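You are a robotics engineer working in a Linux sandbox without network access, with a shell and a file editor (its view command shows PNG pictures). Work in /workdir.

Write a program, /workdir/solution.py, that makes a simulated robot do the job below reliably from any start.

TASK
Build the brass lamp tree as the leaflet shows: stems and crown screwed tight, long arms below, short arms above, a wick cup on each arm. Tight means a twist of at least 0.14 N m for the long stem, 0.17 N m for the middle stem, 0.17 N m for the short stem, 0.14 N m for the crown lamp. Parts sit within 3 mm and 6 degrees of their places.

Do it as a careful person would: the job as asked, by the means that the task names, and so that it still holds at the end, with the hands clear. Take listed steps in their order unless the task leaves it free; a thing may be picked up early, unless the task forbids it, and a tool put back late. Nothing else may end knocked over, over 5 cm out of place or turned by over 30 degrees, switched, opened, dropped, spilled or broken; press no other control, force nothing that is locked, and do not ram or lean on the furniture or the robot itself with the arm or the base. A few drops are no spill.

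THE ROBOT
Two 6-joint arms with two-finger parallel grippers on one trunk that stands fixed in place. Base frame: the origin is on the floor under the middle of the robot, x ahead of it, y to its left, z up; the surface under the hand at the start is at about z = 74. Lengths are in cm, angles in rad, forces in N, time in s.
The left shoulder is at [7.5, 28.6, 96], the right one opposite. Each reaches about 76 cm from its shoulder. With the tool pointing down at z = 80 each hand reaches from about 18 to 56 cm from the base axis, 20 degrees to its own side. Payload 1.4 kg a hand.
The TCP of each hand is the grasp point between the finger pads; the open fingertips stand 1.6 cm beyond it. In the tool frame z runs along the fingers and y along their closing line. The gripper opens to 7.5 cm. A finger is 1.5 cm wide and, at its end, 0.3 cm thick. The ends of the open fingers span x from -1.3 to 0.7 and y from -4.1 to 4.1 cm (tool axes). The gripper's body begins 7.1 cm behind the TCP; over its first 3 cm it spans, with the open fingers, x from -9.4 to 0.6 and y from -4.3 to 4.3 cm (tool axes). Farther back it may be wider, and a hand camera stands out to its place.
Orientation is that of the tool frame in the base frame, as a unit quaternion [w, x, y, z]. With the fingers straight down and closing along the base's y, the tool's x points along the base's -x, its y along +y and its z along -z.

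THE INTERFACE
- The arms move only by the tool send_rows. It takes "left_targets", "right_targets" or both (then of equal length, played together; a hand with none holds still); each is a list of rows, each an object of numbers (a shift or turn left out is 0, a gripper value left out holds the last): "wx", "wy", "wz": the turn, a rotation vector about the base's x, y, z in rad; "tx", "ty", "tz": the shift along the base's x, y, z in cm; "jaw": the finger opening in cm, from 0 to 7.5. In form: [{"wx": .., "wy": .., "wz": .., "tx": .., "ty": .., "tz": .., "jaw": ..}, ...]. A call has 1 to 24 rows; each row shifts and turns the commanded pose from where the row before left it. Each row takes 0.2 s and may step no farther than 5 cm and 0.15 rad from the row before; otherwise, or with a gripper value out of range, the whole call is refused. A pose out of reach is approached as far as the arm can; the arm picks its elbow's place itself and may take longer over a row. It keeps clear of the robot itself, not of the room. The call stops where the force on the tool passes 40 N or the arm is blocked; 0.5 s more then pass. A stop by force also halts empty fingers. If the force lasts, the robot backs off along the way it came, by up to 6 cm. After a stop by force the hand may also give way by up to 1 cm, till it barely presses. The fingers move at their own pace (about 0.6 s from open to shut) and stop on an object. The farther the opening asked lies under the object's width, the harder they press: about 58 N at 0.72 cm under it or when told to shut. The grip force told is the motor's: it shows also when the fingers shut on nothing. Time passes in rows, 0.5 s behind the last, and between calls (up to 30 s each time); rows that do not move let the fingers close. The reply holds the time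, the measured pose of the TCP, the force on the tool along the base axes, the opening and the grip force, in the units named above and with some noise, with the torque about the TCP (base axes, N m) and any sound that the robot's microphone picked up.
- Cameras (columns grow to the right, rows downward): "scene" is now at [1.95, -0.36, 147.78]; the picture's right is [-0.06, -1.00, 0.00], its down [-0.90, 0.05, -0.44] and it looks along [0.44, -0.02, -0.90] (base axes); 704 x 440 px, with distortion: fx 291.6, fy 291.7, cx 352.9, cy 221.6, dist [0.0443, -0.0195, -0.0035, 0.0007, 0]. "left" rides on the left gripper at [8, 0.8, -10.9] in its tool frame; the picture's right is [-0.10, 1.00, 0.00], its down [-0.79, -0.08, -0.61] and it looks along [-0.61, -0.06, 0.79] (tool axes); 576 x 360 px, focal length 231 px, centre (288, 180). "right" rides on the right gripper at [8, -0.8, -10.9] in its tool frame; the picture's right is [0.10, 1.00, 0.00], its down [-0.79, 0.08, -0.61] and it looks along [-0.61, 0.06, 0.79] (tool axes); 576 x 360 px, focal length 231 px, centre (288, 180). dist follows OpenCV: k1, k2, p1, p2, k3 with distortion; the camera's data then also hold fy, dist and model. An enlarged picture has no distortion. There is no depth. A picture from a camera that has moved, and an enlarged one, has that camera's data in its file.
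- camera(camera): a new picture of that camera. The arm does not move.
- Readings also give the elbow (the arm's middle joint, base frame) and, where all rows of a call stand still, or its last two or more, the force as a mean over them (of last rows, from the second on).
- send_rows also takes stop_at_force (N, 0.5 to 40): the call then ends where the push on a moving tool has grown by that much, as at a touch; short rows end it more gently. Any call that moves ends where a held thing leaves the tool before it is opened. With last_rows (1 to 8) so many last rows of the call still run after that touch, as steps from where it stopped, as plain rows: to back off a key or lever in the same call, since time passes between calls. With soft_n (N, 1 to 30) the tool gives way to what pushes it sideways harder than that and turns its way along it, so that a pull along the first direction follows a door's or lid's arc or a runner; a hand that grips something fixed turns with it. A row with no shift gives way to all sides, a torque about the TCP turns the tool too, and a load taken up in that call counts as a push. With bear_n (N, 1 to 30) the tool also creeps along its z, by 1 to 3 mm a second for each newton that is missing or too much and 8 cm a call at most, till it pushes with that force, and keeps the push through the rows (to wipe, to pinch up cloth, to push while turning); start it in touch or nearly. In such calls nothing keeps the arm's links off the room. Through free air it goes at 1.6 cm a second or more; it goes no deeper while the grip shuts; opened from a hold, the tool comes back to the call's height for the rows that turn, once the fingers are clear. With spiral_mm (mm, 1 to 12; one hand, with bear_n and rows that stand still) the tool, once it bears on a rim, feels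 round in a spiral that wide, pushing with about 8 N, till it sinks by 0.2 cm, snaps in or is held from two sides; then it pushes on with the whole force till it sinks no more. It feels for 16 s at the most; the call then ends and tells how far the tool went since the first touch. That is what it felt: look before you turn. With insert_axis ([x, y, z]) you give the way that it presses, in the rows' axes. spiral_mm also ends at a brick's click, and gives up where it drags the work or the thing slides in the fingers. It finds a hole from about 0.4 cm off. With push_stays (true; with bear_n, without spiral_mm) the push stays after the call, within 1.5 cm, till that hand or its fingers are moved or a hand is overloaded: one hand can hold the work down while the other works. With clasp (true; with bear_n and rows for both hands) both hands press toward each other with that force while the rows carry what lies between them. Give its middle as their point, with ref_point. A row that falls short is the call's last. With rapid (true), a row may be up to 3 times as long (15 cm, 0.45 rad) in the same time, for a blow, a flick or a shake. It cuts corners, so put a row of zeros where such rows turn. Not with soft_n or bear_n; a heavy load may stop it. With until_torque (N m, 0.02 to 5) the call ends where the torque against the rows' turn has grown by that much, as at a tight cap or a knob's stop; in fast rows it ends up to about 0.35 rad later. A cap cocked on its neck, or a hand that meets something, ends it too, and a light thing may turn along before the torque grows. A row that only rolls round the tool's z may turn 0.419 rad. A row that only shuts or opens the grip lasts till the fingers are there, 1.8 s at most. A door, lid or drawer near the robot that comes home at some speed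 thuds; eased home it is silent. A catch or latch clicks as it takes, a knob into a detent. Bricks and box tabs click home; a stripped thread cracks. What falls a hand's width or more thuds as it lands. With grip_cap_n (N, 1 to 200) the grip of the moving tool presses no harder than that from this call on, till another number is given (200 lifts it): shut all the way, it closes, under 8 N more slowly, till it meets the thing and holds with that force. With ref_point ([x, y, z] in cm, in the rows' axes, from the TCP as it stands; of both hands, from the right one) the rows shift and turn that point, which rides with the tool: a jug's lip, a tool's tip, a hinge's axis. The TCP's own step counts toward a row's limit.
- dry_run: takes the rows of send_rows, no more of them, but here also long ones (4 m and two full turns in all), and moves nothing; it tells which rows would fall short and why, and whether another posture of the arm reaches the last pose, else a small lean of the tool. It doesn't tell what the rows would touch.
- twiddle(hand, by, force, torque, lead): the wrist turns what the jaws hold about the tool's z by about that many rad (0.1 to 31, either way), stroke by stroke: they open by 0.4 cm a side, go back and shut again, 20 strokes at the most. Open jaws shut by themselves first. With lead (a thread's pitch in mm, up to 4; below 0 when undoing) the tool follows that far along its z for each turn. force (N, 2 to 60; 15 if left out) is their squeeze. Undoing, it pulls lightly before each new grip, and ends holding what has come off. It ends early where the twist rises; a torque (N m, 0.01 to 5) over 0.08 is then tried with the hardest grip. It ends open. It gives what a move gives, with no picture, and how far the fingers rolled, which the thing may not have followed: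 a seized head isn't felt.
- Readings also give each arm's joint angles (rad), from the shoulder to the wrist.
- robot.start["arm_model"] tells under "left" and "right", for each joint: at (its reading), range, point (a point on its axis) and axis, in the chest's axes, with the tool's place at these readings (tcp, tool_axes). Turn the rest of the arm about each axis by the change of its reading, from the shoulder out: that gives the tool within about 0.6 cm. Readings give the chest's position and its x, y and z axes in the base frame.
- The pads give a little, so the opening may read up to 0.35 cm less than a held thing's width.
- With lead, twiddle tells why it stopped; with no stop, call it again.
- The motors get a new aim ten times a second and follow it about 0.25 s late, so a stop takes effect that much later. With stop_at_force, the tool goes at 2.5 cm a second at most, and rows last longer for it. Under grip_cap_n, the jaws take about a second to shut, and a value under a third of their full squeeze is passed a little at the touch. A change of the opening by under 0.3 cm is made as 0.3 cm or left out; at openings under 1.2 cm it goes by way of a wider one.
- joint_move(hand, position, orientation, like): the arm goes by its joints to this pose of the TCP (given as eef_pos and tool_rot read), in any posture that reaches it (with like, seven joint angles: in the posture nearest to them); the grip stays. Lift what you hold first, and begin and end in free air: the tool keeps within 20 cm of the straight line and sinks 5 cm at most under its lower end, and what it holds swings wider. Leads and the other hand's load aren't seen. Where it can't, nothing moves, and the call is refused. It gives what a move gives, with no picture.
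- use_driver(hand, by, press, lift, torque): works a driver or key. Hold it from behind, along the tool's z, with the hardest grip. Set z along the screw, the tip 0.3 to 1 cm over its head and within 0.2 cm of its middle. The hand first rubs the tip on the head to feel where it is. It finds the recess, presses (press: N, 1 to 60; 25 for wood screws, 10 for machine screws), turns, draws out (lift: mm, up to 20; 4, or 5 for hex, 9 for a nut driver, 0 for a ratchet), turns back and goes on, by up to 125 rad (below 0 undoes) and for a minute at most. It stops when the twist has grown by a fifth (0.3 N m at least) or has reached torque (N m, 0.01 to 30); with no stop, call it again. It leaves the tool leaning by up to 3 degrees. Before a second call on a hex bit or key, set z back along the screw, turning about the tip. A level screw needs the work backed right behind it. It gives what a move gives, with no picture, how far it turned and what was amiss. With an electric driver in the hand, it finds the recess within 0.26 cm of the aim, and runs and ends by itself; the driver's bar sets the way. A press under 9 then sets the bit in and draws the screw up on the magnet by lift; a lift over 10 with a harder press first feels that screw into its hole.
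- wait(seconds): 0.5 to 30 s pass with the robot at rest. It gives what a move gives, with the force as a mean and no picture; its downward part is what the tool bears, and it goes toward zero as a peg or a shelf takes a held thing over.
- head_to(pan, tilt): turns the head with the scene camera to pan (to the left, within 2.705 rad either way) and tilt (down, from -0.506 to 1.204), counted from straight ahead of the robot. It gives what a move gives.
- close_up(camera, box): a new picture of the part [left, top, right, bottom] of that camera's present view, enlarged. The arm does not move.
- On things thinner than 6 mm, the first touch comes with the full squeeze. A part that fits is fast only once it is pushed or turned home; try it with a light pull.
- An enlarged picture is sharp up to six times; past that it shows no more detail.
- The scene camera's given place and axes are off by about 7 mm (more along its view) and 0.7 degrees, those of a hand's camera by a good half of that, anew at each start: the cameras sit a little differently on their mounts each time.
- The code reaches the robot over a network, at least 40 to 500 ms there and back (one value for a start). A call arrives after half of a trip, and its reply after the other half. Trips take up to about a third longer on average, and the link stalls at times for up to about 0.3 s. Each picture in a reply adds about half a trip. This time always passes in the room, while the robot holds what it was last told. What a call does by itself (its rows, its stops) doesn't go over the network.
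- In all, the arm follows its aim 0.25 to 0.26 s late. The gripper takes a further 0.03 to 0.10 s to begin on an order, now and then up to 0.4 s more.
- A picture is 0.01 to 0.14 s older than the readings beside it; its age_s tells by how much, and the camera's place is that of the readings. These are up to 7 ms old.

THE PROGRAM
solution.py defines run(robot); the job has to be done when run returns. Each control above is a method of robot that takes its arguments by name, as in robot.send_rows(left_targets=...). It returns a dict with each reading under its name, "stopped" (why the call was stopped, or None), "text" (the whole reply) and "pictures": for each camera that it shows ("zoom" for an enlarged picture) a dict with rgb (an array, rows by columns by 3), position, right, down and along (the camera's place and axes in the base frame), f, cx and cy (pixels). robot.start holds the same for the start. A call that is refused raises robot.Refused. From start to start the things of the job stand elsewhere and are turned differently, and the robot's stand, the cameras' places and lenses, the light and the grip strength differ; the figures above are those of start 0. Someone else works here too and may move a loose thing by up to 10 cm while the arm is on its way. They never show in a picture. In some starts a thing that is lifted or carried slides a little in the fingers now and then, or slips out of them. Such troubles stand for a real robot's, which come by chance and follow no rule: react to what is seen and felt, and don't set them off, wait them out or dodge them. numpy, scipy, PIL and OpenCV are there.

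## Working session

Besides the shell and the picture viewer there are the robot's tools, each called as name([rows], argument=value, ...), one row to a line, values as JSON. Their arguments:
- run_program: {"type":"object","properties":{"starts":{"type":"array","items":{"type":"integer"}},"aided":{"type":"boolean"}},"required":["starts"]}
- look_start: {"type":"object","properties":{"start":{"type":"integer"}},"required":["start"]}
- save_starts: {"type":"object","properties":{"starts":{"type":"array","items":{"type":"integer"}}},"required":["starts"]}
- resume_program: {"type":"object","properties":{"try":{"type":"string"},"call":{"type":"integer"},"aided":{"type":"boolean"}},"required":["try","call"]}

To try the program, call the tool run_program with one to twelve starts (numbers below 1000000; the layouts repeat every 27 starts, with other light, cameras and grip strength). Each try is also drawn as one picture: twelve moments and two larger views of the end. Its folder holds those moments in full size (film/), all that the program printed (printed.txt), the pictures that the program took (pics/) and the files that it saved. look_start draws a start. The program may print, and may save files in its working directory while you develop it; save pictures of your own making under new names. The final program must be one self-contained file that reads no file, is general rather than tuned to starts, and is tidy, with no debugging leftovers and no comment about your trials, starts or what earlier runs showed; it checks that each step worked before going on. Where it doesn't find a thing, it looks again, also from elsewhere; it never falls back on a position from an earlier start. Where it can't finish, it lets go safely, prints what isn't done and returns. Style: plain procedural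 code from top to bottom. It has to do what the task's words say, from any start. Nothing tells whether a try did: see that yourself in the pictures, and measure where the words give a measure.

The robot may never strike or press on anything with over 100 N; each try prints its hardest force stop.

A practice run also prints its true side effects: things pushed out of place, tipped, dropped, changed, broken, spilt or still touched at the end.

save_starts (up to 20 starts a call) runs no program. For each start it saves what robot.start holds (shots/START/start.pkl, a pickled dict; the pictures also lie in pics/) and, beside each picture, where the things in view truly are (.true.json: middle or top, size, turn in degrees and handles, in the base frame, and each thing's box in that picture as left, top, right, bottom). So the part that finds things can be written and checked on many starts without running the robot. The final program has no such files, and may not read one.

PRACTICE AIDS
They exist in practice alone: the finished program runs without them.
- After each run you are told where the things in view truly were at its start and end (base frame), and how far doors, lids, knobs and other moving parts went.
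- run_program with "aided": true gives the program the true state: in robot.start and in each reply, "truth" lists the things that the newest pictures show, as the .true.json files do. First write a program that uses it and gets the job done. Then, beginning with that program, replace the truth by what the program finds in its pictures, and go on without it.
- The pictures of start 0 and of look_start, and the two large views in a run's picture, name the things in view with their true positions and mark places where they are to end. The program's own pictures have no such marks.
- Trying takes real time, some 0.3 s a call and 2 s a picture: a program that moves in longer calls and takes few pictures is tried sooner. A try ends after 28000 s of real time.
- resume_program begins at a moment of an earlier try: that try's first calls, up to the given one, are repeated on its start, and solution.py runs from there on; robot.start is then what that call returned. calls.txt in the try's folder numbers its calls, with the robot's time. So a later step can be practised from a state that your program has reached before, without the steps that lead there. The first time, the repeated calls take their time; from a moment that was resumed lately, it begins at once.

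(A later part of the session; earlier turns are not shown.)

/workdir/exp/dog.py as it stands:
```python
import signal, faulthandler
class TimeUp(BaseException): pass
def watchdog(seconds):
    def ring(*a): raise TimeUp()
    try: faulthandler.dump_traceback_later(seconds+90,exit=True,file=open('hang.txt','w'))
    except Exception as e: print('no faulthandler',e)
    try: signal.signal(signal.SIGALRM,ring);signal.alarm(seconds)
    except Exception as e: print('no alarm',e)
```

```bash
cd /workdir && cat exp/e9.py && cat build.sh && wc -l src/* && cat src/80_skills*
```

```text
LIMIT=5700; MOST_TROUBLES=14; trial=_run
cd /workdir
if [ -n "$1" ]; then cat src/[0-9]*.py exp/dog.py exp/log.py exp/dbg.py "$@" > solution.py
else cat src/[0-9]*.py | grep -v '# DEV$' | python -c "import sys;print(sys.stdin.read().rstrip())" > solution.py; fi
python -m py_compile solution.py
cat src/[0-9]*.py exp/dog.py exp/log.py exp/dbg.py exp/e9.py > /tmp/dry_solution.py
   102 src/10_base.py
   157 src/20_solids.py
   116 src/30_shapes.py
   111 src/35_arms.py
   255 src/40_fit.py
   258 src/50_find.py
   193 src/60_motion.py
   287 src/65_look.py
   360 src/70_plan.py
   109 src/75_setup.py
   262 src/80_skills.py
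   205 src/85_recover.py
   132 src/90_main.py
  2547 total
# ---------------------------------------------------------------- handling things

FULL_GRIP, CROWN_GRIP = 200, 30
PITCH, THREAD, UNSCREWED = 0.125, 0.5, 0.8


def reparent(frame, parent):
    frame.update(T=placed(frame) if parent is None else inverse(placed(parent)) @ placed(frame), parent=parent)


def come_to(world, hand, thing, grasp, jaw):
    """Brings the fingers to a loose thing, led by the hand's camera."""
    reset_base(hand)
    world["in work"], name = thing, "the " + thing["kind"]
    travel_to(world, hand, backed_off(thing["T"] @ grasp, STAND_OFF), jaw)
    if is_screened(world, hand, backed_off(thing["T"] @ grasp[None], 2.4), thing)[0]:
        find_hand(world, hand)
    check(look_at(world, hand, thing), name + " is not where it was")
    check(joint_room(hand, joints_for(hand["base"], thing["T"] @ grasp)) > 0, name + " is out of reach")
    home_in(hand, backed_off(thing["T"] @ grasp, 2.4), within=(0.25, 0.25, 0.6), turned_within=0.03)
    check(look_at(world, hand, thing), name + " is not before the fingers")
    home_in(hand, backed_off(thing["T"] @ grasp, 1.2), (0, 0, 1), (0.3, 0.3, 0.5), 0.03)
    check(norm((backed_off(thing["T"] @ grasp, 1.2) - hand["T"])[:3, 3]) < 1, "the hand does not get to " + name)
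    glide(hand, backed_off(thing["T"] @ grasp, 0.1))
    home_in(hand, thing["T"] @ grasp, (0, 0, 1), (0.15, 0.15, 0.13), 0.02, 4)


def pick(world, plan):
    """Grips a loose thing as planned and lifts it."""
    hand, thing, grasp, name = plan["hand"], plan["thing"], plan["grasp"], "the " + plan["thing"]["kind"]
    say('PICK', name, hand['side'], middle(thing).round(1), 'up %.2f w %.2f lean %.0f cost %.2f' % (thing['T'][2, 2], plan['width'], np.degrees(np.arccos(-(thing['T'] @ grasp)[2, 2])), plan['cost']), 'elbow %.2f' % joints_for(hand['base'], thing['T'] @ grasp)[2])  # DEV
    world["strays"] = []
    note_strays(world)
    come_to(world, hand, thing, grasp, roomy_opening(world, hand, thing["T"] @ grasp, plan["width"]))
    set_jaws(hand, 0, grip_cap_n=FULL_GRIP)
    say('  jaw', hand['jaw'])  # DEV
    check(max(0.25, plan["width"] - 1 - 2 * thing["troubles"]) < hand["jaw"] < plan["width"] + 0.3, "the fingers missed " + name)
    world["loose"] = without(world["loose"], thing)
    miss = difference(inverse(thing["T"] @ grasp) @ hand["T"], np.eye(4))
    thing.update(T=inverse(grasp @ shift(miss[0], 0, miss[2]) @ turn(1, miss[4])), parent=hand)
    hand["held"] = thing
    above = moved(hand["T"], 3.5 * UP)
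    glide(hand, above)
    home_in(hand, above, within=(2, 2, 1), turned_within=0.1)
    check(look_at(world, hand, thing), name + " slipped")
    thing["gripped"] = thing["T"]


def sweep(world, thing):
    """Sweeps a thing that no grasp reaches out of its corner with the fingertips."""
    hand = nearest_hand(world, middle(thing))
    start, way = plan_sweep(world, hand, thing)
    say('SWEEP', thing['kind'], middle(thing).round(1), way.round(1), 'lean %.0f' % np.degrees(np.arccos(-start[2, 2])))  # DEV
    come_to(world, hand, thing, inverse(thing["T"]) @ start, opening_for(0))
    glide(hand, moved(hand["T"], -0.2 * UP), 0.1, free=False)
    glide(hand, moved(hand["T"], way - 0.1 * UP), 0.1, free=False)
    glide(hand, moved(hand["T"], STAND_OFF * UP), free=False)
    thing["T"] = moved(thing["T"], way)


def let_go(world, hand):
    """Opens the fingers and lifts them off the thing that they held."""
    reparent(hand["held"], None)
    hand["held"] = None
    set_jaws(hand, roomy_opening(world, hand, hand["T"], hand["jaw"]))
    glide(hand, backed_off(hand["T"], STAND_OFF))


def check_grip(world, hand, goal):
    """Makes sure that the hand can bring the held thing down to a pose, as it now sits in the fingers."""
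    q = joints_for(hand["base"], shift(0, 0, [0, STAND_OFF]) @ goal @ inverse(hand["held"]["T"]))
    gap = gaps(body_balls(hand, q, opening_for(hand["jaw"])), obstacles(world), 1, TABLE - 0.25)
    check(joint_room(hand, q).min() > 0 and gap.min() > -0.3, "the " + hand["held"]["kind"] + " has shifted in the fingers")


def set_down(world, hand, goal):
    """Stands the held thing on the table in that pose; by feel, if the camera can't make it out."""
    thing = hand["held"]
    say('SET DOWN', goal[:3, 3].round(1), 'up %.2f' % goal[2, 2])  # DEV
    check_grip(world, hand, goal)
    note_strays(world)
    balls = [carry_balls(goal @ inverse(thing["T"]), gripper_balls(opening_for(hand["jaw"]))), carry_balls(goal, skin_balls(thing["shape"]))]
    check(gaps(np.vstack(balls), world["strays"], 1, floor=0) > 0, "something lies where the " + thing["kind"] + " is to go")
    travel_to(world, hand, moved(goal, STAND_OFF * UP) @ inverse(thing["T"]))
    seen, T = look_at(world, hand, thing), goal @ inverse(thing["T"])
    if seen:
        glide(hand, moved(T, 0.7 * UP))
        home_in(hand, moved(T, 0.5 * UP), within=(0.5, 0.5, 0.3))
    touch = {} if seen else {"stop_at_force": 12, "may_stop": True}
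    glide(hand, moved(hand["T"], (T[2, 3] - hand["T"][2, 3] - 0.8) * UP), 0.1, free=False, carrying=False, **touch)
    world["loose"].append(thing)
    let_go(world, hand)
    thing["T"] = moved(thing["T"], (TABLE - points_of(thing)[:, 2].min()) * UP)
    check(look_at(world, hand, thing), "the " + thing["kind"] + " did not stay as it was set down")


def move_aside(world, thing):
    """Sets a thing down where the builder can take it beside the finished tree. Tells whether a hand could."""
    grasps, widths, costs = grasps_for(make_thing(thing["kind"], np.eye(4)))
    plan = plan_move(world, thing, grasps, widths, (1 + CARE) * costs + 1 + grasps[:, 2, 2], [world["tree room"]])
    if plan["cost"] < np.inf:
        pick(world, plan)
        set_down(world, plan["hand"], plan["goal"])
    return plan["cost"] < np.inf


def make_way(world, thing):
    """Frees a thing that no grasp reaches: takes a neighbour away, or else sweeps it out, to be looked for anew."""
    around = sorted(without(world["loose"], thing), key=lambda other: norm(middle(other) - middle(thing)))
    if not any(move_aside(world, other) for other in around if norm(middle(other) - middle(thing)) < 12):
        thing["troubles"] += 1
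        sweep(world, thing)
        raise RuntimeError("the " + thing["kind"] + " had to be swept into reach")


def fetch(world, things, parts):
    """Gets one of the things into the builder's hand by a grasp that suits one of the parts, and returns that part.

    If need be, it is set down on the way, by either hand.
    """
    builder, kind = world["builder"], parts[0]["kind"]
    turns = turn(2, np.linspace(0, 2 * np.pi, 1 if kind in ARM_REACH else SLOTS.get(kind, 24), endpoint=False))
    goals = np.vstack([seat_of(part) @ turns for part in parts])
    grasps, widths, risks = grasps_for(make_thing(kind, np.eye(4)), 6000)
    costs = work_costs(builder, RANDOM.choice(goals, len(grasps)) @ grasps, widths, world["tree"] + [BODY], (1 + CARE) * risks, 3000)
    check(np.isfinite(costs).any(), "no grasp suits the place of the " + kind)
    costs = np.minimum(costs, np.where(grasps[:, 2, 2] < -0.35, costs.min() + risks + 1.5, np.inf))
    ready = [a[np.isfinite(costs)] for a in (grasps, widths, costs)]
    for _ in range(6):
        plan = direct = cheapest(plan_carry(world, builder, thing, goals, care=CARE) for thing in things)
        if direct["cost"] > costs.min() + 1.2:
            plan = cheapest([direct] + [plan_move(world, thing, *ready) for thing in things])
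        if plan["cost"] == np.inf:
            make_way(world, things[0])
            continue
        pick(world, plan)
        if plan is direct:
            part = parts[plan["choice"] // len(turns)]
            part["seat"] = part["seat"] @ turns[plan["choice"] % len(turns)]
            return part
        set_down(world, plan["hand"], plan["goal"])
        things = [plan["thing"]]
    raise RuntimeError("the " + kind + " does not come to hand")


def seat_of(part):
    return placed(part["parent"]) @ part["seat"]


def insert(world, hand, part):
    """Lowers the held thing onto the seat of a part, or onto the start of its thread."""
    thing, kind = hand["held"], part["kind"]
    rise = TAB if kind in ARM_REACH else STUD + HUB_HEIGHT * (kind in SLOTS)
    tip = shift(0, 0, -TAB * (kind in ARM_REACH))
    depth, leeway = 0.4 if kind in TWISTS else rise, 0.045 if kind in ARM_REACH else 0.09

    def mouth():
        return seat_of(part) @ shift(0, 0, rise) @ tip

    def tool_at(x, y, z):
        return mouth() @ shift(x, y, z) @ inverse(thing["T"] @ tip)

    def tip_place():
        return (inverse(mouth()) @ placed(thing) @ tip)[:3, 3]

    def by_shoulder(q, up):
        return q + [0, up / jacobian_at(hand["base"], q, (thing["T"] @ tip)[:3, 3])[2, 1], 0, 0, 0, 0]

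    def tell(text): say(' ', text, (10 * tip_place()).round(1), (1e3 * difference(placed(thing) @ tip, mouth())[3:]).round(0), brief(hand))  # DEV
    say('INSERT', kind, 'lean %.0f' % np.degrees(np.arccos(-tool_at(0, 0, 0)[2, 2])))  # DEV
    check_grip(world, hand, seat_of(part))
    take_places(world, joints_for(hand["base"], tool_at(0, 0, 1.8)), None, seat_of(part)[:3, 3])
    check(watch(world, hand, thing, GRIP_PLAY, part), "the " + kind + " or its seat has moved")
    check_grip(world, hand, seat_of(part))
    home_in(hand, tool_at(0, 0, 0.9), (thing["T"] @ tip)[:3, 3], (0.3, 0.3, 0.4), 0.02)
    drift = np.zeros(2)
    for aside in 0.08 * np.array([(0, 0), (0, 0), (0, 1), (0, -1), (1, 0), (-1, 0), (2, 2), (-2, -2), (2, -2), (-2, 2)]):
        for k in range(3):
            landing = joints_for(hand["base"], tool_at(*(aside - drift), 0))
            over = forward(hand["base"], by_shoulder(landing, np.clip(tip_place()[2], 0.35, 0.55)))
            if k and norm(((over - hand["T"]) @ thing["T"] @ tip)[:2, 3]) < 1.25 * leeway:
                break
            home_in(hand, over, (thing["T"] @ tip)[:3, 3], (leeway, leeway, 0.17))
            if k < 2:
                check(watch(world, hand, thing, GRIP_PLAY, part), "the " + kind + " or its seat has moved")
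        tell('over')  # DEV
        follow(hand, [by_shoulder(hand["q"], -0.7 - tip_place()[2])], 0.06, free=False)
        drift += np.clip(0.7 * (tip_place()[:2] - aside), -0.07, 0.07)
        tell('down')  # DEV
        if tip_place()[2] > -0.42:
            watch(world, hand, thing, GRIP_PLAY, part)
            tell('seen')  # DEV
        if tip_place()[2] < -0.23:
            break
        follow(hand, [by_shoulder(hand["q"], 0.6)], 0.2, free=False)
    check(tip_place()[2] < -0.23, "the " + kind + " does not go in")
    for push in (0.4, 1.2, 2.4):
        glide(hand, tool_at(0, 0, -depth - push), 0.15, free=False, carrying=False)
        tell('pushed')  # DEV
        if tip_place()[2] < 0.1 - depth:
            break
    watch(world, hand, thing, GRIP_PLAY, part)
    tell('seen')  # DEV
    if norm(tip_place()[:2]) > 0.45 or tip_place()[2] > -min(0.5 * depth, 0.6):
        glide(hand, moved(hand["T"], (depth + 1.5) * UP), free=False)
        raise RuntimeError("the " + kind + " is not in its place")


def is_seated(world, part, highest=0.2):
    """Whether the cameras show a part upright on its seat, or at most so high above it; None if they don't show it."""
    if not watch(world, world["builder"], part, ((0.1, 0.1, 0.3), 0.05), part):
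        return None
    off = inverse(part["seat"]) @ part["T"]
    say('SEAT', part['kind'], (10 * off[:3, 3]).round(1), (1e3 * rotvec(off[:3, :3])).round(0))  # DEV
    return bool(norm(off[:2, 3]) < 0.25 and -0.3 < off[2, 3] < highest and angle_between(off[:3, 2], UP) < 0.09)


def mount(world, part):
    """Puts the thing in the builder's hand in as a part of the tree, and sees that it sits there."""
    hand, kind = world["builder"], part["kind"]
    insert(world, hand, part)
    part["T"] = inverse(placed(part["parent"])) @ placed(hand["held"])
    world["tree"].append(part)
    let_go(world, hand)
    check(is_seated(world, part, UNSCREWED if kind in TWISTS else 0.2), "the " + kind + " does not sit in its place")


def screw_down(world, part):
    """Turns a part home in long strokes, and at last bit by bit, until the twist has grown well beyond the one asked for."""
    hand, kind = world["builder"], part["kind"]
    width, grip = (5.6, CROWN_GRIP) if kind == "crown" else (2.16, FULL_GRIP)
    wide = min(width + 2.5, WIDE_OPEN)
    take_places(world, joints_for(hand["base"], moved(plan_stroke(hand, part)[0], 2.8 * UP)), wide, seat_of(part)[:3, 3])
    check(is_seated(world, part, UNSCREWED), "the " + kind + " is not on its thread")
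    stroke, height = plan_stroke(hand, part), (inverse(part["seat"]) @ part["T"])[2, 3]
    home_in(hand, moved(stroke[0], 2 * UP), within=(0.4, 0.4, 1), turned_within=0.03)
    glide(hand, stroke[0])
    twists, sunk, at = [0], 0, 0
    for _ in range(80):
        easy_steps = int((min(height, THREAD) - 0.05 - sunk) / PITCH * 2 * np.pi / STROKE_STEP)
        end = min(at + max(easy_steps, 2 if twists[-1] > 0.08 else 6), len(stroke) - 1)
        depths = np.minimum(sunk + (np.arange(len(stroke)) - at) * STROKE_STEP / (2 * np.pi) * PITCH, height)
        q = joints_for(hand["base"], moved(stroke, -(depths + 0.1)[:, None] * UP))
        follow(hand, list(q[end:at:-4][::-1]), 1.5, free=False, before=[0] * (at == 0), may_stop=True, grip_cap_n=grip)
        check(abs(hand["jaw"] - width) < 0.5, "the fingers missed the " + kind)
        twist = hand["reply"][hand["side"] + "_wrist_torque"][2]
        world["free twists"] += [twist] * (easy_steps > 11)
        twists.append(twist - np.median(world["free twists"]))
        say('  stroke', at, end, '%.2f' % sunk, hand['jaw'], twist, lagof(hand)[5])  # DEV
        tight = min(twists[-2:]) > 1.3 * TWISTS[kind]
        if tight:
            break
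        sunk, at = depths[end], end
        if end > len(stroke) - 3:
            follow(hand, list(q[:end:6][::-1]), 2.3, free=False, before=[wide])
            at = 0
    set_jaws(hand, wide)
    glide(hand, moved(hand["T"], 3 * UP))
    part["T"] = part["seat"]
    check(tight, "the " + kind + " does not get tight")
```

```bash
cd /workdir && cat src/70_plan.py src/60_motion.py
```

```text
# ---------------------------------------------------------------- planning grasps and paths
# A grasp is the tool's pose in a thing's frame. Costs count a further pick and set-down as 1.

STAND_OFF, STROKE_STEP, CARE = 3.8, 0.05, 5
BODY = {"T": np.eye(4), "shape": make_shape([block((-10, 13), (-48, 48), (60, 88), 20), block((13, 18.2), (-48, 48), (60, 89.2), 20),
                                             block((-10, 7), (-10, 10), (60, 160), 20)])}
HOLDS = {"long stem": {6.17: 0.05, 3.2: 0, 8.2: 0.7}, "middle stem": {5.17: 0.05, 2.85: 0, 7.2: 0.7},
         "short stem": {3.37: 0, 4.3: 0.7}, "four-slot hub": {1.2: 0}, "three-slot hub": {1.2: 0},
         "crown": {2.8: 0, 0.24: 0.8}, "cup": {2.59: 0, 0.12: 0.8}, "foot": {3.75: 0}}
ARM_HOLDS = {"long arm": ((0.7, 0.95), (1.3, 1.15), (1.9, 1.2), (2.6, 1.0), (3.5, 0.45)),
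             "short arm": ((0.6, 1.0), (1.2, 1.28), (1.7, 1.1), (2.3, 0.6))}


def grasps_round(holds, shallowest):
    """Poses of the tool that have these holds somewhere on the pads, mostly near the tips."""
    deeper = np.maximum(RANDOM.uniform(-0.3, 0.8, len(holds)), 0)
    return holds @ shift(RANDOM.uniform(-0.3, 0.3, len(holds)) + 0.4 * deeper, 0, deeper - shallowest)


def sound_grasps(shape, grasps, reach, costs, slack=0.3, thinnest=0.45):
    """Centres grasps on what lies within reach between the pads; nothing wider by slack may lie at their edges.

    The two pads should touch right opposite each other, and well within their faces.
    """
    x, y, z = np.moveaxis(apply(inverse(grasps), surface(shape)).astype(np.float32), -1, 0)
    inside = np.minimum(np.minimum(0.62 - x, 1.55 - z), 0.76 * (x + 1.9 - 0.85 * z))
    heights = np.array([np.where((inside > 0.22) & (abs(y) < reach), side * y, -9) for side in (1, -1)])
    one, two = heights.max(2)
    touched = heights > heights.max(2, keepdims=True) - 0.03
    patches = np.stack([(touched * c).sum(2) / touched.sum(2) for c in (x, z)], -1)
    skew = norm(patches[0] - patches[1]) / np.maximum(one + two, 0.4)
    costs = costs + 3 * np.maximum(skew - 0.05, 0) + 1.5 * np.maximum(0.42 - (touched * inside).max(2).min(0), 0)
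    beyond = np.maximum(y - one[:, None], -y - two[:, None])
    grazed = np.any((inside > -0.15) & (beyond > slack) & (beyond < 1.4), 1)
    sound = ~grazed & (one + two > thinnest) & (one + two < 5.9) & (z.min(1) > -6.3) & (skew < 0.6)
    return (grasps @ shift(0, (one - two) / 2, 0))[sound], (one + two)[sound], costs[sound]


def pin_grasps(kind, count):
    """Slanting grasps of an arm's pin with just a corner of the pads, so that they will do while it lies flat."""
    flips, leans = RANDOM.choice((-1, 1), (2, count)), RANDOM.uniform(0.6, 1.2, count)
    corner = shift(flips[0] * RANDOM.uniform(0.38, 0.5, count), 0, RANDOM.uniform(1.5, 2, count))
    return (shift(ARM_REACH[kind], 0, 0) @ turn(2, flips[1] * np.pi / 2) @ corner @ turn(1, np.pi - flips[0] * leans)
            @ shift(0.55 * flips[0], 0, -1.52))


def edge_grasps(kind, count):
    """Grasps that come at an arm's face and close on its edges."""
    spots, sides = np.split(RANDOM.choice(SHAPES[kind]["solids"][0]["edges"], count)[:, :6], 2, 1)
    along = RANDOM.normal(0, 0.15, count) + np.pi * np.arange(count) - np.arctan2(sides[:, 2], sides[:, 0])
    return grasps_round(pose(at=spots * [1, 0, 1]) @ turn(1, along) @ turn(0, RANDOM.choice((-1, 1), count) * np.pi / 2)
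                        @ turn(1, RANDOM.normal(0, 0.35, count)), 1.5)


def grasps_of(kind):
    """Many grasps of a kind, their widths and costs. An arm is held by its faces, or else by its pin, disc or edges."""
    shape, count = SHAPES[kind], 400
    if "grasps" not in shape:
        all_round, flips = turn(1, np.linspace(0, 2 * np.pi, count)), turn(2, np.pi * np.arange(count))
        families = [(grasps_round(shift(x, 0, z) @ flips @ all_round, 1.2), 0.3, 0.15 * max(x - 2.5, 0))
                    for x, z in ARM_HOLDS.get(kind, ())]
        for _ in range(3 * (kind in ARM_HOLDS)):
            disc = shift(ARM_REACH[kind], 0, 0.74) @ turn(2, RANDOM.uniform(0, 7, count)) @ turn(1, RANDOM.uniform(1.9, 4.4, count))
            families += [(pin_grasps(kind, count), 0.4, 0.65)] + [(grasps_round(disc, out), 0.85, 0.55, 0.13, 1.4) for out in (1.1, 1.2)]
            families += [(edge_grasps(kind, count), reach, 0.6, 0.13) for reach in (1.1, 1.2, 1.7, 9)]
        for z, cost in list(HOLDS.get(kind, {}).items()) * 3:
            radius, askew = norm(skin(shape)[abs(skin(shape)[:, 2] - z) < 0.3, :2]).max(), RANDOM.uniform(-0.7, 0.7, count)
            from_below = np.maximum(all_round[:, 2, 2], 0) * (z < 0.5)
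            families.append((grasps_round(shift(0, 0, z) @ all_round, 1.2), radius + 0.1, cost + from_below))
            if kind != "foot" and z > 0.5:
                families.append((grasps_round(shift(0, 0, z) @ turn(0, askew) @ all_round, 1.2), radius + 0.5,
                                 cost + 0.1 + abs(askew), 0.3 if "stem" in kind else 0.05, 1.6 * radius))
        shape["grasps"] = [np.concatenate(column) for column in zip(*(sound_grasps(shape, *f) for f in families))]
    return shape["grasps"]


def grasps_for(thing, count=2500):
    """Some grasps of a thing as it lies, their widths and costs. The fingers had best close along a level line."""
    chosen = RANDOM.integers(len(grasps_of(thing["kind"])[0]), size=count)
    grasps, widths, costs = (column[chosen] for column in grasps_of(thing["kind"]))
    if thing["kind"] in ARM_HOLDS:
        return grasps, widths, costs
    spins = turn(2, np.arange(0, 2 * np.pi, 0.01))
    spins = RANDOM.choice(spins[abs((placed(thing) @ spins)[:, 2, 1]) < RANDOM.uniform(0.2, 0.6, len(spins))], count)
    return spins @ grasps, widths, costs


def obstacles(world, but=None):
    return without(world["boards"] + world["loose"] + world["tree"] + world["fixtures"] + [BODY], but)


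def gaps(balls, frames, limit, floor=TABLE):
    """For each set of balls, its least gap to the table and the frames, up to a limit."""
    centres, radii = balls[..., :3].reshape(-1, 3), 1.1 * balls[..., 3].ravel()
    bottoms = centres[:, 2] - radii
    gap = np.minimum(bottoms - floor, limit)
    for frame in frames:
        T, box = placed(frame), frame["shape"]["box"]
        centre, half = apply(T, box.mean(0)), abs(T[:3, :3]) @ (box[1] - box[0]) / 2 + limit
        i = np.flatnonzero(bottoms < centre[2] + half[2])
        for axis in (1, 0):
            i = i[abs(centres[i, axis] - centre[axis]) < half[axis] + radii[i]]
        if len(i):
            gap[i] = np.minimum(gap[i], shape_distance(frame["shape"], apply(inverse(T), centres[i])) - radii[i])
    return gap.reshape(balls.shape[:-1]).min(-1)


def skin_balls(shape):
    return np.insert(skin(shape)[::len(skin(shape)) // 50 + 1], 3, 0.1, 1)


def body_balls(hand, q, jaw):
    return np.concatenate([carry_balls(forward(hand["base"], q), gripper_balls(jaw)), arm_balls(hand["base"], q)], -2)


def backed_off(T, by):
    """The pose of open fingers that have left a tool pose: upward, as far as they can without going sideways."""
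    slant = T[..., 2:3, 1]
    return moved(T, by * unit(UP - slant * T[..., :3, 1] - 0.3 * abs(slant) * T[..., :3, 2]))


def reach_costs(hand, T):
    """How awkward it is for the arm to come down to each tool pose; infinite if it can't."""
    q = joints_for(hand["base"], T)
    above_table = np.all(T[:, 2, :3] @ OUTMOST[:, :3].T + T[:, 2, 3:] > TABLE + 1.1 * OUTMOST[:, 3], 1)
    room = joint_room(hand, q) * above_table
    i = np.flatnonzero(room > 0.04)
    for above in (moved(T[i], STAND_OFF * UP), backed_off(T[i], STAND_OFF)):
        room[i] = np.minimum(room[i], joint_room(hand, joints_for(hand["base"], above)))
    cost = 2 * np.maximum(0.2 - room, 0) + np.interp(q[:, 2], (0.3, 0.62, 1, 1.3), (10, 2.2, 0.05, 0)) + 0.2 * (1 + T[:, 2, 2])
    return np.where(room > 0.04, cost + 0.6 * np.maximum(abs(T[:, 2, 1]) - 0.15, 0), np.inf)


def tightness(gap):
    return np.where(gap > 0, 0.1 / (abs(gap) + 0.11) - 0.09, np.inf)


def work_costs(hand, T, widths, frames, costs, enough=60):
    """Adds to costs what it takes to grip or let go at each tool pose, the likeliest first, until enough will do."""
    costs = costs + reach_costs(hand, T)
    order = np.argsort(costs + RANDOM.uniform(0, 0.15, len(T)))[:min(np.isfinite(costs).sum(), 3000)]
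    result = np.full(len(T), np.inf)
    for first in range(0, len(order), 150):
        i = order[first:first + 150]
        gap = np.full(len(i), 1.0)
        for back, up in STAND_OFF * np.array([(0, 0), (0.5, 0), (1, 0), (0, 1)]):
            q = joints_for(hand["base"], moved(backed_off(T[i], back), up * UP))
            gap = np.minimum(gap, gaps(body_balls(hand, q, opening_for(widths[i])), frames, 1.0, TABLE - 0.25))
            i, gap = i[gap > 0], gap[gap > 0]
            if not len(i):
                break
        result[i] = costs[i] + tightness(gap)
        if np.isfinite(result).sum() >= enough:
            break
    return result


def opening_for(width):
    return np.minimum(width + 1.3, WIDE_OPEN)


def roomy_opening(world, hand, T, width):
    """The opening for a width at a tool pose, made wider where the fingers have room."""
    jaws, q = opening_for(width + np.array([1.6, 0.8, 0])), joints_for(hand["base"], np.array([T, backed_off(T, 2)]))
    gap = np.array([[gaps(body_balls(hand, q, jaw), obstacles(world), 0.7, floor).min() for floor in (0, TABLE)] for jaw in jaws])
    return jaws[np.argmax(np.all(gap > gap[-1] - 0.05, 1))]


def is_screened(world, hand, T, thing):
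    """For each tool pose, whether a board stands between the hand's camera and a thing."""
    sights = np.linspace(apply(T, hand["camera"]["T"][None, :3, 3])[:, 0], middle(thing) + 0.3 * UP, 16, axis=1)
    return gaps(np.insert(sights, 3, 0, 2), world["boards"], 1, floor=0) < 0.1


def ways_to_take(world, hand, thing, care, also=()):
    """The grasps by which a hand can take a thing where it lies, their widths and costs.

    A miss could push a far thing out of reach, so it takes all care, and is rather swept nearer than gripped badly.
    The foot is too heavy for an outstretched arm.
    """
    distance, found = norm((middle(thing) - hand["base"][:3, 3])[:2]), []
    if distance > 79:
        return [], [], []
    worst = (5.5 if thing["kind"] == "cup" else 10) + thing["troubles"]
    for count in (3000, 15000) + (40000,) * 5:
        grasps, widths, costs = grasps_for(thing, count)
        T = placed(thing) @ grasps
        costs = (1 + (CARE if distance > 58 else care)) * costs + RANDOM.uniform(0, thing["troubles"], count)
        costs += 0.3 * np.maximum(-T[:, 2, 0], 0) + 0.8 * is_screened(world, hand, backed_off(T, 2.4), thing)
        costs += 0.25 * max(distance - 57.5, 0) ** 2 * (thing["kind"] == "foot")
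        costs = work_costs(hand, T, widths, obstacles(world, thing) + list(also), costs, 300)
        found.append([column[costs < worst] for column in (grasps, widths, costs)])
        if sum(len(f[0]) for f in found) > 15 or count > 3000 and (also or thing["kind"] in ARM_HOLDS):
            break
    return [np.concatenate(column) for column in zip(*found)]


def plan_carry(world, hand, thing, goals, goal_costs=0.0, care=0):
    """The cheapest way for a hand to take a thing to one of the goals; with care, a firm grasp counts for more."""
    frames, (grasps, widths, taking) = obstacles(world, thing), ways_to_take(world, hand, thing, care)
    if not len(grasps) or not len(goals):
        return {"cost": np.inf}
    g, k = np.divmod(RANDOM.permutation(len(grasps) * len(goals))[:20000], len(goals))
    costs = work_costs(hand, goals[k] @ grasps[g], widths[g], frames, taking[g] + np.broadcast_to(goal_costs, len(goals))[k])
    best = np.argmin(costs)
    return {"cost": costs[best], "hand": hand, "thing": thing, "grasp": grasps[g[best]], "width": widths[g[best]],
            "goal": goals[k[best]], "choice": k[best]}


def cheapest(plans):
    return min(plans, key=lambda plan: plan["cost"], default={"cost": np.inf})


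def plan_path(world, hand, goal, caution):
    """A short path of the joints to a goal that keeps clear of everything, the wider the more caution, or None."""
    frames, start = obstacles(world) + [world["hands"][OTHER[hand["side"]]]], hand["q"]
    load = carry_balls(hand["held"]["T"], skin_balls(hand["held"]["shape"])) if hand["held"] else np.zeros((0, 4))

    def gaps_at(q):
        return gaps(np.concatenate([body_balls(hand, q, hand["jaw"]), carry_balls(forward(hand["base"], q), load)], 1), frames, 3)

    def gaps_needed(q):
        from_ends = norm(forward(hand["base"], q)[:, None, :3, 3] - T[:, :3, 3])
        return np.minimum((end_gaps + 0.2 * caution * from_ends).min(1), 0.6 + 2 * caution)

    ends = np.array([start, goal])
    T, end_gaps = forward(hand["base"], ends), gaps_at(ends)
    end_gaps = np.minimum(end_gaps, (0.4 + 0.4 * caution) * end_gaps) - 0.1
    count = int(25 / caution)
    offsets = np.vstack([[4 * UP, 10 * UP], RANDOM.normal((0, 0, 4), (6, 6, 4), (count, 3))])
    beside = [joints_for(hand["base"], moved(T, offset)) for offset in offsets]
    raised = [ends - [0, up, -inward, 0, 0, 0] for up, inward in ((0.12, 0), (0.3, 0), (0.5, 0.2), (0.7, 0.1), (0.2, -0.4))]
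    mixed = np.clip(RANDOM.uniform(0, 1, (3 * count, 1)) + RANDOM.normal(0, 0.25, (3 * count, 6)), 0, 1)
    mixed = start + mixed * (goal - start) + RANDOM.normal(0, 0.12, mixed.shape)
    mixed -= RANDOM.uniform(0, 1, mixed.shape) ** 2 * [0, 0.8, 0.3, 0, 0, 0]
    nodes = np.vstack([*beside, *raised, mixed])
    over_table = forward(hand["base"], nodes)[:, 0, 3] > world["table"][:, 0].min() + 3
    nodes = nodes[(joint_room(hand, nodes) > 0.02) & (over_table | (hand["held"] is None) | (caution < 1))]
    nodes = np.vstack([ends, nodes[gaps_at(nodes) > gaps_needed(nodes) + 0.2]])
    lengths = cdist(nodes * [2, 2, 1.5, 1, 1, 0.7], nodes * [2, 2, 1.5, 1, 1, 0.7]) + 0.25
    checked = set()
    for _ in range(8 * count):
        before, route = dijkstra(lengths, indices=0, return_predecessors=True)[1], [1]
        if before[1] < 0:
            return None
        while route[0]:
            route.insert(0, before[route[0]])
        for a, b in [edge for edge in zip(route, route[1:]) if edge not in checked]:
            q = np.linspace(nodes[a], nodes[b], int(abs(nodes[b] - nodes[a]).max() / 0.04) + 3)
            if np.any(gaps_at(q) < gaps_needed(q)):
                lengths[a, b] = lengths[b, a] = 0
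                lengths[:, [a, b]] *= 1.1
                break
            checked.add((a, b))
        else:
            return list(nodes[route[1:]])
    return None


def rests_of(kind):
    return [turn(1, pitch) @ turn(0, roll) for roll, pitch in np.radians(RESTS[kind])]


def free_spots(world, frames, room):
    """Points of the table, at random, that lie well within its edge and so far from the frames."""
    spots = np.c_[RANDOM.uniform((20, -54), (60, 52), (3000, 2)), np.full(3000, TABLE + 1)]
    edge = np.array([cv2.pointPolygonTest(world["table"], spot[:2].tolist(), True) for spot in spots])
< truncated lines 268-287 >
...onto its side.
    """
    builder, goals, later = world["builder"], [], []
    for rest in rests_of(thing["kind"]) + [turn(1, 1.75)] * int(thing["T"][2, 2] < -0.9):
        places = spare_places(world, thing, rest)
        k, g = RANDOM.integers(len(places), size=20000), RANDOM.integers(len(grasps), size=20000)
        taking = work_costs(builder, places[k] @ grasps[g], widths[g], obstacles(world, thing) + list(also), costs[g], 600)
        goals.append(places)
        later.append(RANDOM.uniform(6, 7, len(places)) - 2 * places[:, 2, 2])
        np.minimum.at(later[-1], k, taking)
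    goals = np.vstack(goals)
    later = 1 + np.concatenate(later) + np.interp(norm((goals - builder["base"])[:, :2, 3]), (18, 38, 54, 64), (0.4, 0, 0.3, 3))
    later += 30 * oddness(dict(thing, T=goals))
    return cheapest(plan_carry(world, hand, thing, goals, later) for hand in world["hands"].values())


def nearest_hand(world, point):
    return min(world["hands"].values(), key=lambda hand: norm(hand["base"][:3, 3] - point))


def shoved(thing, balls, ways):
    """How far each set of balls, going its way, would shove a thing over the table."""
    slides, probes = np.zeros_like(ways), 0.2 * turn(2, np.arange(20) * np.pi / 10)[:, :, 0]
    for gone in np.linspace(0, 1, 50):
        now = balls + np.insert(gone * ways - slides, 3, 0, 1)[:, None]
        touching = gaps(now, [thing], 0.1, floor=0) < 0
        if touching.any():
            slides[touching] += probes[np.argmax(gaps(now[touching, None] - probes[:, None], [thing], 0.3, floor=0), 1), :3]
    return slides


def plan_sweep(world, hand, thing):
    """A tool pose with the fingertips beside a thing, and the shift that sweeps it nearer or out from behind the rack."""
    count, frames, points, out = 200000, obstacles(world, thing), points_of(thing), middle(thing) - hand["base"][:3, 3]
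    ways = 8 * turn(2, RANDOM.normal(np.arctan2(-out[1], -out[0]), 1.1, count))[:, :3, 0]
    tips = RANDOM.normal(RANDOM.choice(points, count), (0.4, 0.4, 0)) - RANDOM.uniform(0.06, 0.3, (count, 1)) * ways
    tips[:, 2] = points[:, 2].min() + RANDOM.uniform(0.1, 0.6, count) * np.ptp(points[:, 2])
    T = (pose(at=tips) @ turn(2, RANDOM.normal(np.arctan2(out[1], out[0]), 0.4, count))
         @ turn(1, RANDOM.normal(2.3, 0.35, count)) @ turn(2, RANDOM.uniform(-2, 2, count)) @ shift(0, 0, -1.5))
    fingers = gripper_balls(opening_for(0))
    fingers = fingers[fingers[:, 2] > -3]
    able = np.flatnonzero(np.isfinite(reach_costs(hand, T) + reach_costs(hand, moved(T, ways))))[:30000]
    able = able[gaps(carry_balls(T[able], fingers), frames + [thing], 0.2) > 0.05][:3000]
    costs = work_costs(hand, T[able], np.zeros(len(able)), frames + [thing], 0, 3000)
    T, ways, costs = (column[np.isfinite(costs)] for column in (T[able], ways[able], costs))
    check(len(T), "no finger reaches the " + thing["kind"])
    slides = shoved(thing, carry_balls(moved(T, 0.15 * UP), fingers), ways)
    for gone in (0.3, 0.6, 1):
        room = gaps(carry_balls(pose(at=gone * slides) @ thing["T"], skin_balls(thing["shape"])), frames, 3, floor=0)
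        costs = work_costs(hand, moved(T, gone * ways), np.zeros(len(T)), frames, np.where(room > -0.25, costs - 0.2 * room, np.inf), 3000)
    ends = (out + slides) * [1, 1, 0]
    costs = costs / (1 + thing["troubles"]) + np.maximum(norm(ends), 55) + 0.3 * norm(ways - slides) + 5 * (norm(slides) < 2)
    for rack in (board for board in world["boards"] if board["kind"] == "rack"):
        centre = (middle(rack) - hand["base"][:3, 3]) * [1, 1, 0]
        costs += 0.6 * np.maximum(18 - norm(np.cross(unit(ends), centre)), 0) * (norm(centre) < norm(out[:2]) < norm(centre) + 12)
    check(costs.min() < np.inf, "the " + thing["kind"] + " can't be swept free")
    say('  sweep', len(able), len(T), np.isfinite(costs).sum(), 'gain %.1f' % (norm(out[:2]) - norm((out + slides)[np.argmin(costs), :2])), slides[np.argmin(costs)].round(1))  # DEV
    return T[np.argmin(costs)], ways[np.argmin(costs)]


def plan_stroke(hand, part):
    """The longest run of tool poses by which a hand, from above, can turn a part clockwise."""
    grip = apply(placed(part), (0, 0, next(iter(HOLDS[part["kind"]]))))
    x, y, _ = grip - hand["base"][:3, 3]
    angles, best = np.arctan2(y, x) + np.arange(2.3, -2.3, -STROKE_STEP), []
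    for lean in (0, 0.1, 0.2, 0.3):
        T = shift(*grip) @ turn(2, angles) @ turn(1, np.pi - lean) @ shift(0, 0, -0.4)
        able = joint_room(hand, joints_for(hand["base"], moved(T, 0.5 * UP))) > 0.07
        run = max(np.split(np.arange(len(T)), np.flatnonzero(~able)), key=len)[1:]
        best = T[run] if len(run) > len(best) + 4 else best
    check(len(best) > 20, "the hand can't turn the " + part["kind"])
    return best


# ---------------------------------------------------------------- moving the arms
# An arm's errors are the offsets of its joints' readings, the shift and turn of its shoulder, and how much
# each joint sags. Besides, friction leaves each joint short of its aim by bias + way * friction, which is
# added to the aims and learnt anew from every move.

USUAL_ERRORS = np.r_[0, 0, 0, 0, 0, -0.01, 0, 0, -0.1, 0, -0.013, 0, 0, 2.2e-4, 0.4e-4, 5.4e-4, 8e-4, 0]
ERROR_SPREADS = np.r_[0.007, 0.004, 0.005, 0.04, 0.03, 0.04, 1.4, 1, 0.3, 0.004, 0.005, 0.015, np.full(6, 1e-4)]
FRICTION = np.array([0.0075, 0.0045, 0.005, 0.017, 0.014, 0.0135])
FRICTION_BY_LEVER = np.array([0, 5.2e-4, 5.5e-4, 2e-4, 6e-4, 0])
USUAL_BIAS = np.array([0, -0.003, -0.0035, -0.001, 0, 0.003])
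STIFFNESS = np.array([7000, 7000, 7000, 950, 900, 1000])
JOINT_SCATTER = np.array([0.002, 0.0025, 0.003, 0.002, 0.0015, 0.002])
PARKED = {side: np.array([1.5 * sign, 0, 1.55, 1.3, 0, 0]) for side, sign in SIDE.items()}


def check(worked, trouble):
    """A step that fails raises RuntimeError; the robot then looks again and plans anew."""
    if not worked:
        raise RuntimeError(trouble)


def read_joints(reply, side):
    """Joint angles, made finer with the tool pose that is read beside them."""
    j, s = reply[side + "_joint angles"], SIDE[side]
    q = np.array([-s * j[0], j[1], j[3], j[4], s * (j[5] - np.pi / 2), -s * j[6]])
    T = pose(Rotation.from_quat(np.roll(reply[side + "_tool_rot"], -1)).as_matrix(), reply[side + "_eef_pos"])
    weights = np.repeat([0.06, 0.6], 3)
    J = jacobian(SHOULDERS[side], q) * weights[:, None]
    return q + np.linalg.solve(J.T @ J + np.eye(6), J.T @ (weights * difference(T, forward(SHOULDERS[side], q))))


def jacobian_at(base, q, point):
    """How the joints move and turn a point of the tool."""
    J = jacobian(base, q)
    J[:3] += np.cross(J[3:].T, forward(base, q)[:3, :3] @ point).T
    return J


def sag_levers(q):
    return -jacobian_at(np.eye(4), q, (-4, 0, -9))[2]


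def make_hand(robot, side):
    """A hand is the frame of its tool, with all that is known of its arm."""
    hand = {"robot": robot, "side": side, "parent": None, "held": None, "stopped": False, "errors": USUAL_ERRORS.copy(),
            "bias": np.zeros(6), "friction": np.zeros(6), "reply": robot.start,
            "aim": forward(SHOULDERS[side], read_joints(robot.start, side))}
    hand["camera"] = make_camera(side, robot.start["pictures"][side], camera_mount(side), hand)
    reset_base(hand)
    return hand


def reset_base(hand):
    """Drops the correction that pictures gave for the place where the hand was."""
    hand["base"] = nudged(SHOULDERS[hand["side"]], hand["errors"][6:12])
    take_readings(hand, hand["reply"])


def take_readings(hand, reply):
    read = read_joints(reply, hand["side"])
    offset = hand["errors"][:6] + hand["errors"][12:] * sag_levers(read)
    hand.update(q=read + offset, offset=offset, jaw=reply[hand["side"] + "_gripper_width"], reply=reply)
    hand["T"] = forward(hand["base"], hand["q"])
    arm = carry_balls(inverse(hand["T"]), arm_balls(hand["base"], hand["q"]))
    hand["shape"] = ball_shape(np.vstack([gripper_balls(hand["jaw"]), arm]))


def learn_errors(hand, sightings):
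    """Fits the arm's errors to sightings: joint readings, the tool's true pose and its covariance."""
    for _ in range(5):
        errors = hand["errors"]
        base = nudged(SHOULDERS[hand["side"]], errors[6:12])
        hessian = np.diag(ERROR_SPREADS ** -2)
        gradient = hessian @ (USUAL_ERRORS - errors)
        for read, T, covariance in sightings:
            q = read + errors[:6] + errors[12:] * sag_levers(read)
            J, by_base = jacobian(base, q), np.eye(6)
            by_base[:3, 3:] = np.cross(np.eye(3), T[:3, 3] - base[:3, 3]).T
            A = np.hstack([J, by_base, J * sag_levers(read)])
            miss = difference(T, forward(base, q))
            weight = np.linalg.inv(2 * covariance + np.diag(np.repeat([0.07, 0.003], 3) ** 2))
            weight /= np.sqrt(1 + miss @ weight @ miss / 12)
            hessian, gradient = hessian + A.T @ weight @ A, gradient + A.T @ weight @ miss
        hand["errors"] = errors + np.linalg.solve(hessian, gradient)
    reset_base(hand)


def joint_room(hand, q):
    """How far the nearest joint is from the end of its range, or from folding the hand onto the upper arm."""
    room = np.array(np.minimum(q - hand["offset"] - LOWEST, HIGHEST + hand["offset"] - q).min(-1))
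    folded = (room > 0) & (q[..., 2] + q[..., 3] > 2.8)
    if folded.any():
        frames = links(hand["base"], q[folded])
        outmost = apply(inverse(frames[1]) @ frames[-1], OUTMOST[:, :3])
        gap = norm(outmost - np.maximum(outmost[..., 2:], 0) * UP) - OUTMOST[:, 3]
        room[folded] = np.minimum(room[folded], (gap.min(-1) - 6.5) / 20)
    return room


def send(hand, steps, **options):
    """Sends the tool's aim through poses, and the jaws to openings. Tells why it was stopped, if it was."""
    for first in range(0, len(steps), 24):
        rows, aim = [], hand["aim"]
        for step in steps[first:first + 24]:
            if np.ndim(step):
                rows.append(dict(zip(("tx", "ty", "tz", "wx", "wy", "wz"), difference(step, aim).tolist())))
                aim = step
            else:
                rows.append({"jaw": float(step)})
        take_readings(hand, hand["robot"].send_rows(**{hand["side"] + "_targets": rows}, **options))
        if hand["reply"]["stopped"] or "out of reach" in hand["reply"]["text"]:
            hand.update(aim=forward(SHOULDERS[hand["side"]], hand["q"] - hand["offset"]), stopped=True)
            return hand["reply"]["stopped"] or "out of reach"
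        hand["aim"] = aim
    return None


def restate_aim(hand, aim):
    """Gives the arm its aim as a whole pose, since stops and many small steps leave it known only roughly."""
    if joint_room(hand, joints_for(SHOULDERS[hand["side"]], aim) + hand["offset"]) > 0.08:
        quaternion = np.roll(Rotation.from_matrix(aim[:3, :3]).as_quat(), 1)
        with suppress(hand["robot"].Refused):
            take_readings(hand, hand["robot"].joint_move(hand=hand["side"], position=aim[:3, 3].tolist(), orientation=quaternion.tolist(),
                                                         like=hand["reply"][hand["side"] + "_joint angles"]))
            hand.update(aim=aim, stopped=False)


def aims_through(hand, corners, pace=1.0):
    """Aims of the tool, a row apart, that take the joints' aims along straight lines through these corners."""
    base, aims = SHOULDERS[hand["side"]], []
    corners = np.clip([joints_for(base, hand["aim"]), *(corners - hand["offset"])], LOWEST - [0, 0, 0.05, 0, 0, 0], HIGHEST)
    for a, b in zip(corners, corners[1:]):
        J = jacobian(base, np.linspace(a, b, 9))
        count = int(max(norm(J[:, :3] @ (b - a)).max() / 4.6, norm(J[:, 3:] @ (b - a)).max() / 0.14) / pace) + 1
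        aims += list(forward(base, np.linspace(a, b, count + 1)[1:]))
    return aims


def droop(hand, q, carrying=True):
    """How far the aims must lie from the joints to bear the arm and its load."""
    weight = WEIGHTS[hand["held"]["kind"]] * carrying if hand["held"] else 0
    return USUAL_BIAS + hand["bias"] + weight * jacobian(hand["base"], q)[2] / STIFFNESS


def follow(hand, path, pace=1.0, free=True, carrying=True, before=(), after=(), may_stop=False, **options):
    """Moves the joints through a path, making up for their friction; free says that the tool touches nothing."""
    corners, here, way = [], hand["q"], np.full(6, np.nan)
    for q in path:
        last_way, way = way, np.sign(q - here) * (abs(q - here) > 0.0005)
        lag = droop(hand, q, carrying) + way * (FRICTION + FRICTION_BY_LEVER * abs(sag_levers(q)) + hand["friction"])
        if np.any(way != last_way):
            corners.append(here + lag)
        corners.append(q + lag)
        last, here = here, q
    aims = aims_through(hand, corners, pace)
    stopped = send(hand, [*before, *aims, *after] + aims[-1:] * (1 + (abs(here - last).max() > 0.05)), rapid=pace > 1, **options)
    check(may_stop or not stopped, "the " + hand["side"] + " arm was stopped: " + str(stopped))
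    check(may_stop or abs(here - hand["q"]).max() < 0.25, "the " + hand["side"] + " arm does not follow")
    if free:
        surprise = np.clip(here - hand["q"], -0.03, 0.03) * abs(way) * 0.65
        surprise += 0.003 * way * (way * (hand["q"] - last) < np.minimum(0.0015, 0.4 * abs(here - last)))
        friction = np.clip(hand["friction"] + 0.3 * surprise * way, -0.006, 0.012)
        hand["bias"] = np.clip(hand["bias"] + surprise - way * (friction - hand["friction"]), -0.06, 0.06)
        hand["friction"] = friction


def glide(hand, goal, pace=0.3, **options):
    """Takes the tool straight to a pose."""
    step = difference(goal, hand["T"])
    count = int(max(norm(step[:3]) / 2, norm(step[3:]) / 0.13)) + 1
    follow(hand, [joints_for(hand["base"], nudged(hand["T"], step * (k + 1) / count)) for k in range(count)], pace, **options)


def set_jaws(hand, jaw, **options):
    """Aims the joints at where they stand, so that the arm neither presses nor springs, and moves the jaws."""
    aims = aims_through(hand, [hand["q"] + droop(hand, hand["q"], False)])
    send(hand, [*aims, aims[-1], jaw], **options)


def home_in(hand, goal, point=(0, 0, 0), within=(0.08, 0.08, 0.12), turned_within=0.012, tries=7):
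    """Brings the tool to a pose, most exactly at that point of it, by the joints that do it best."""
    weights = 1 / np.r_[within, np.full(3, turned_within)]
    choices = (np.arange(1, 64)[:, None] >> np.arange(6)) % 2
    for _ in range(tries):
        miss = weights * difference(goal @ shift(*point), hand["T"] @ shift(*point))
        if norm(miss[:3]) < 1 and norm(miss[3:]) < 2:
            break
        J = weights[:, None] * jacobian_at(hand["base"], hand["q"], point)
        steps = np.linalg.pinv(J * choices[:, None], 1e-3) @ miss
        cost = norm(steps @ J.T - miss) ** 2 + choices @ (0.3 * (norm(J.T) * JOINT_SCATTER) ** 2 + 0.02)
        follow(hand, [hand["q"] + np.clip(steps[np.argmin(cost)], -0.2, 0.2)])
```

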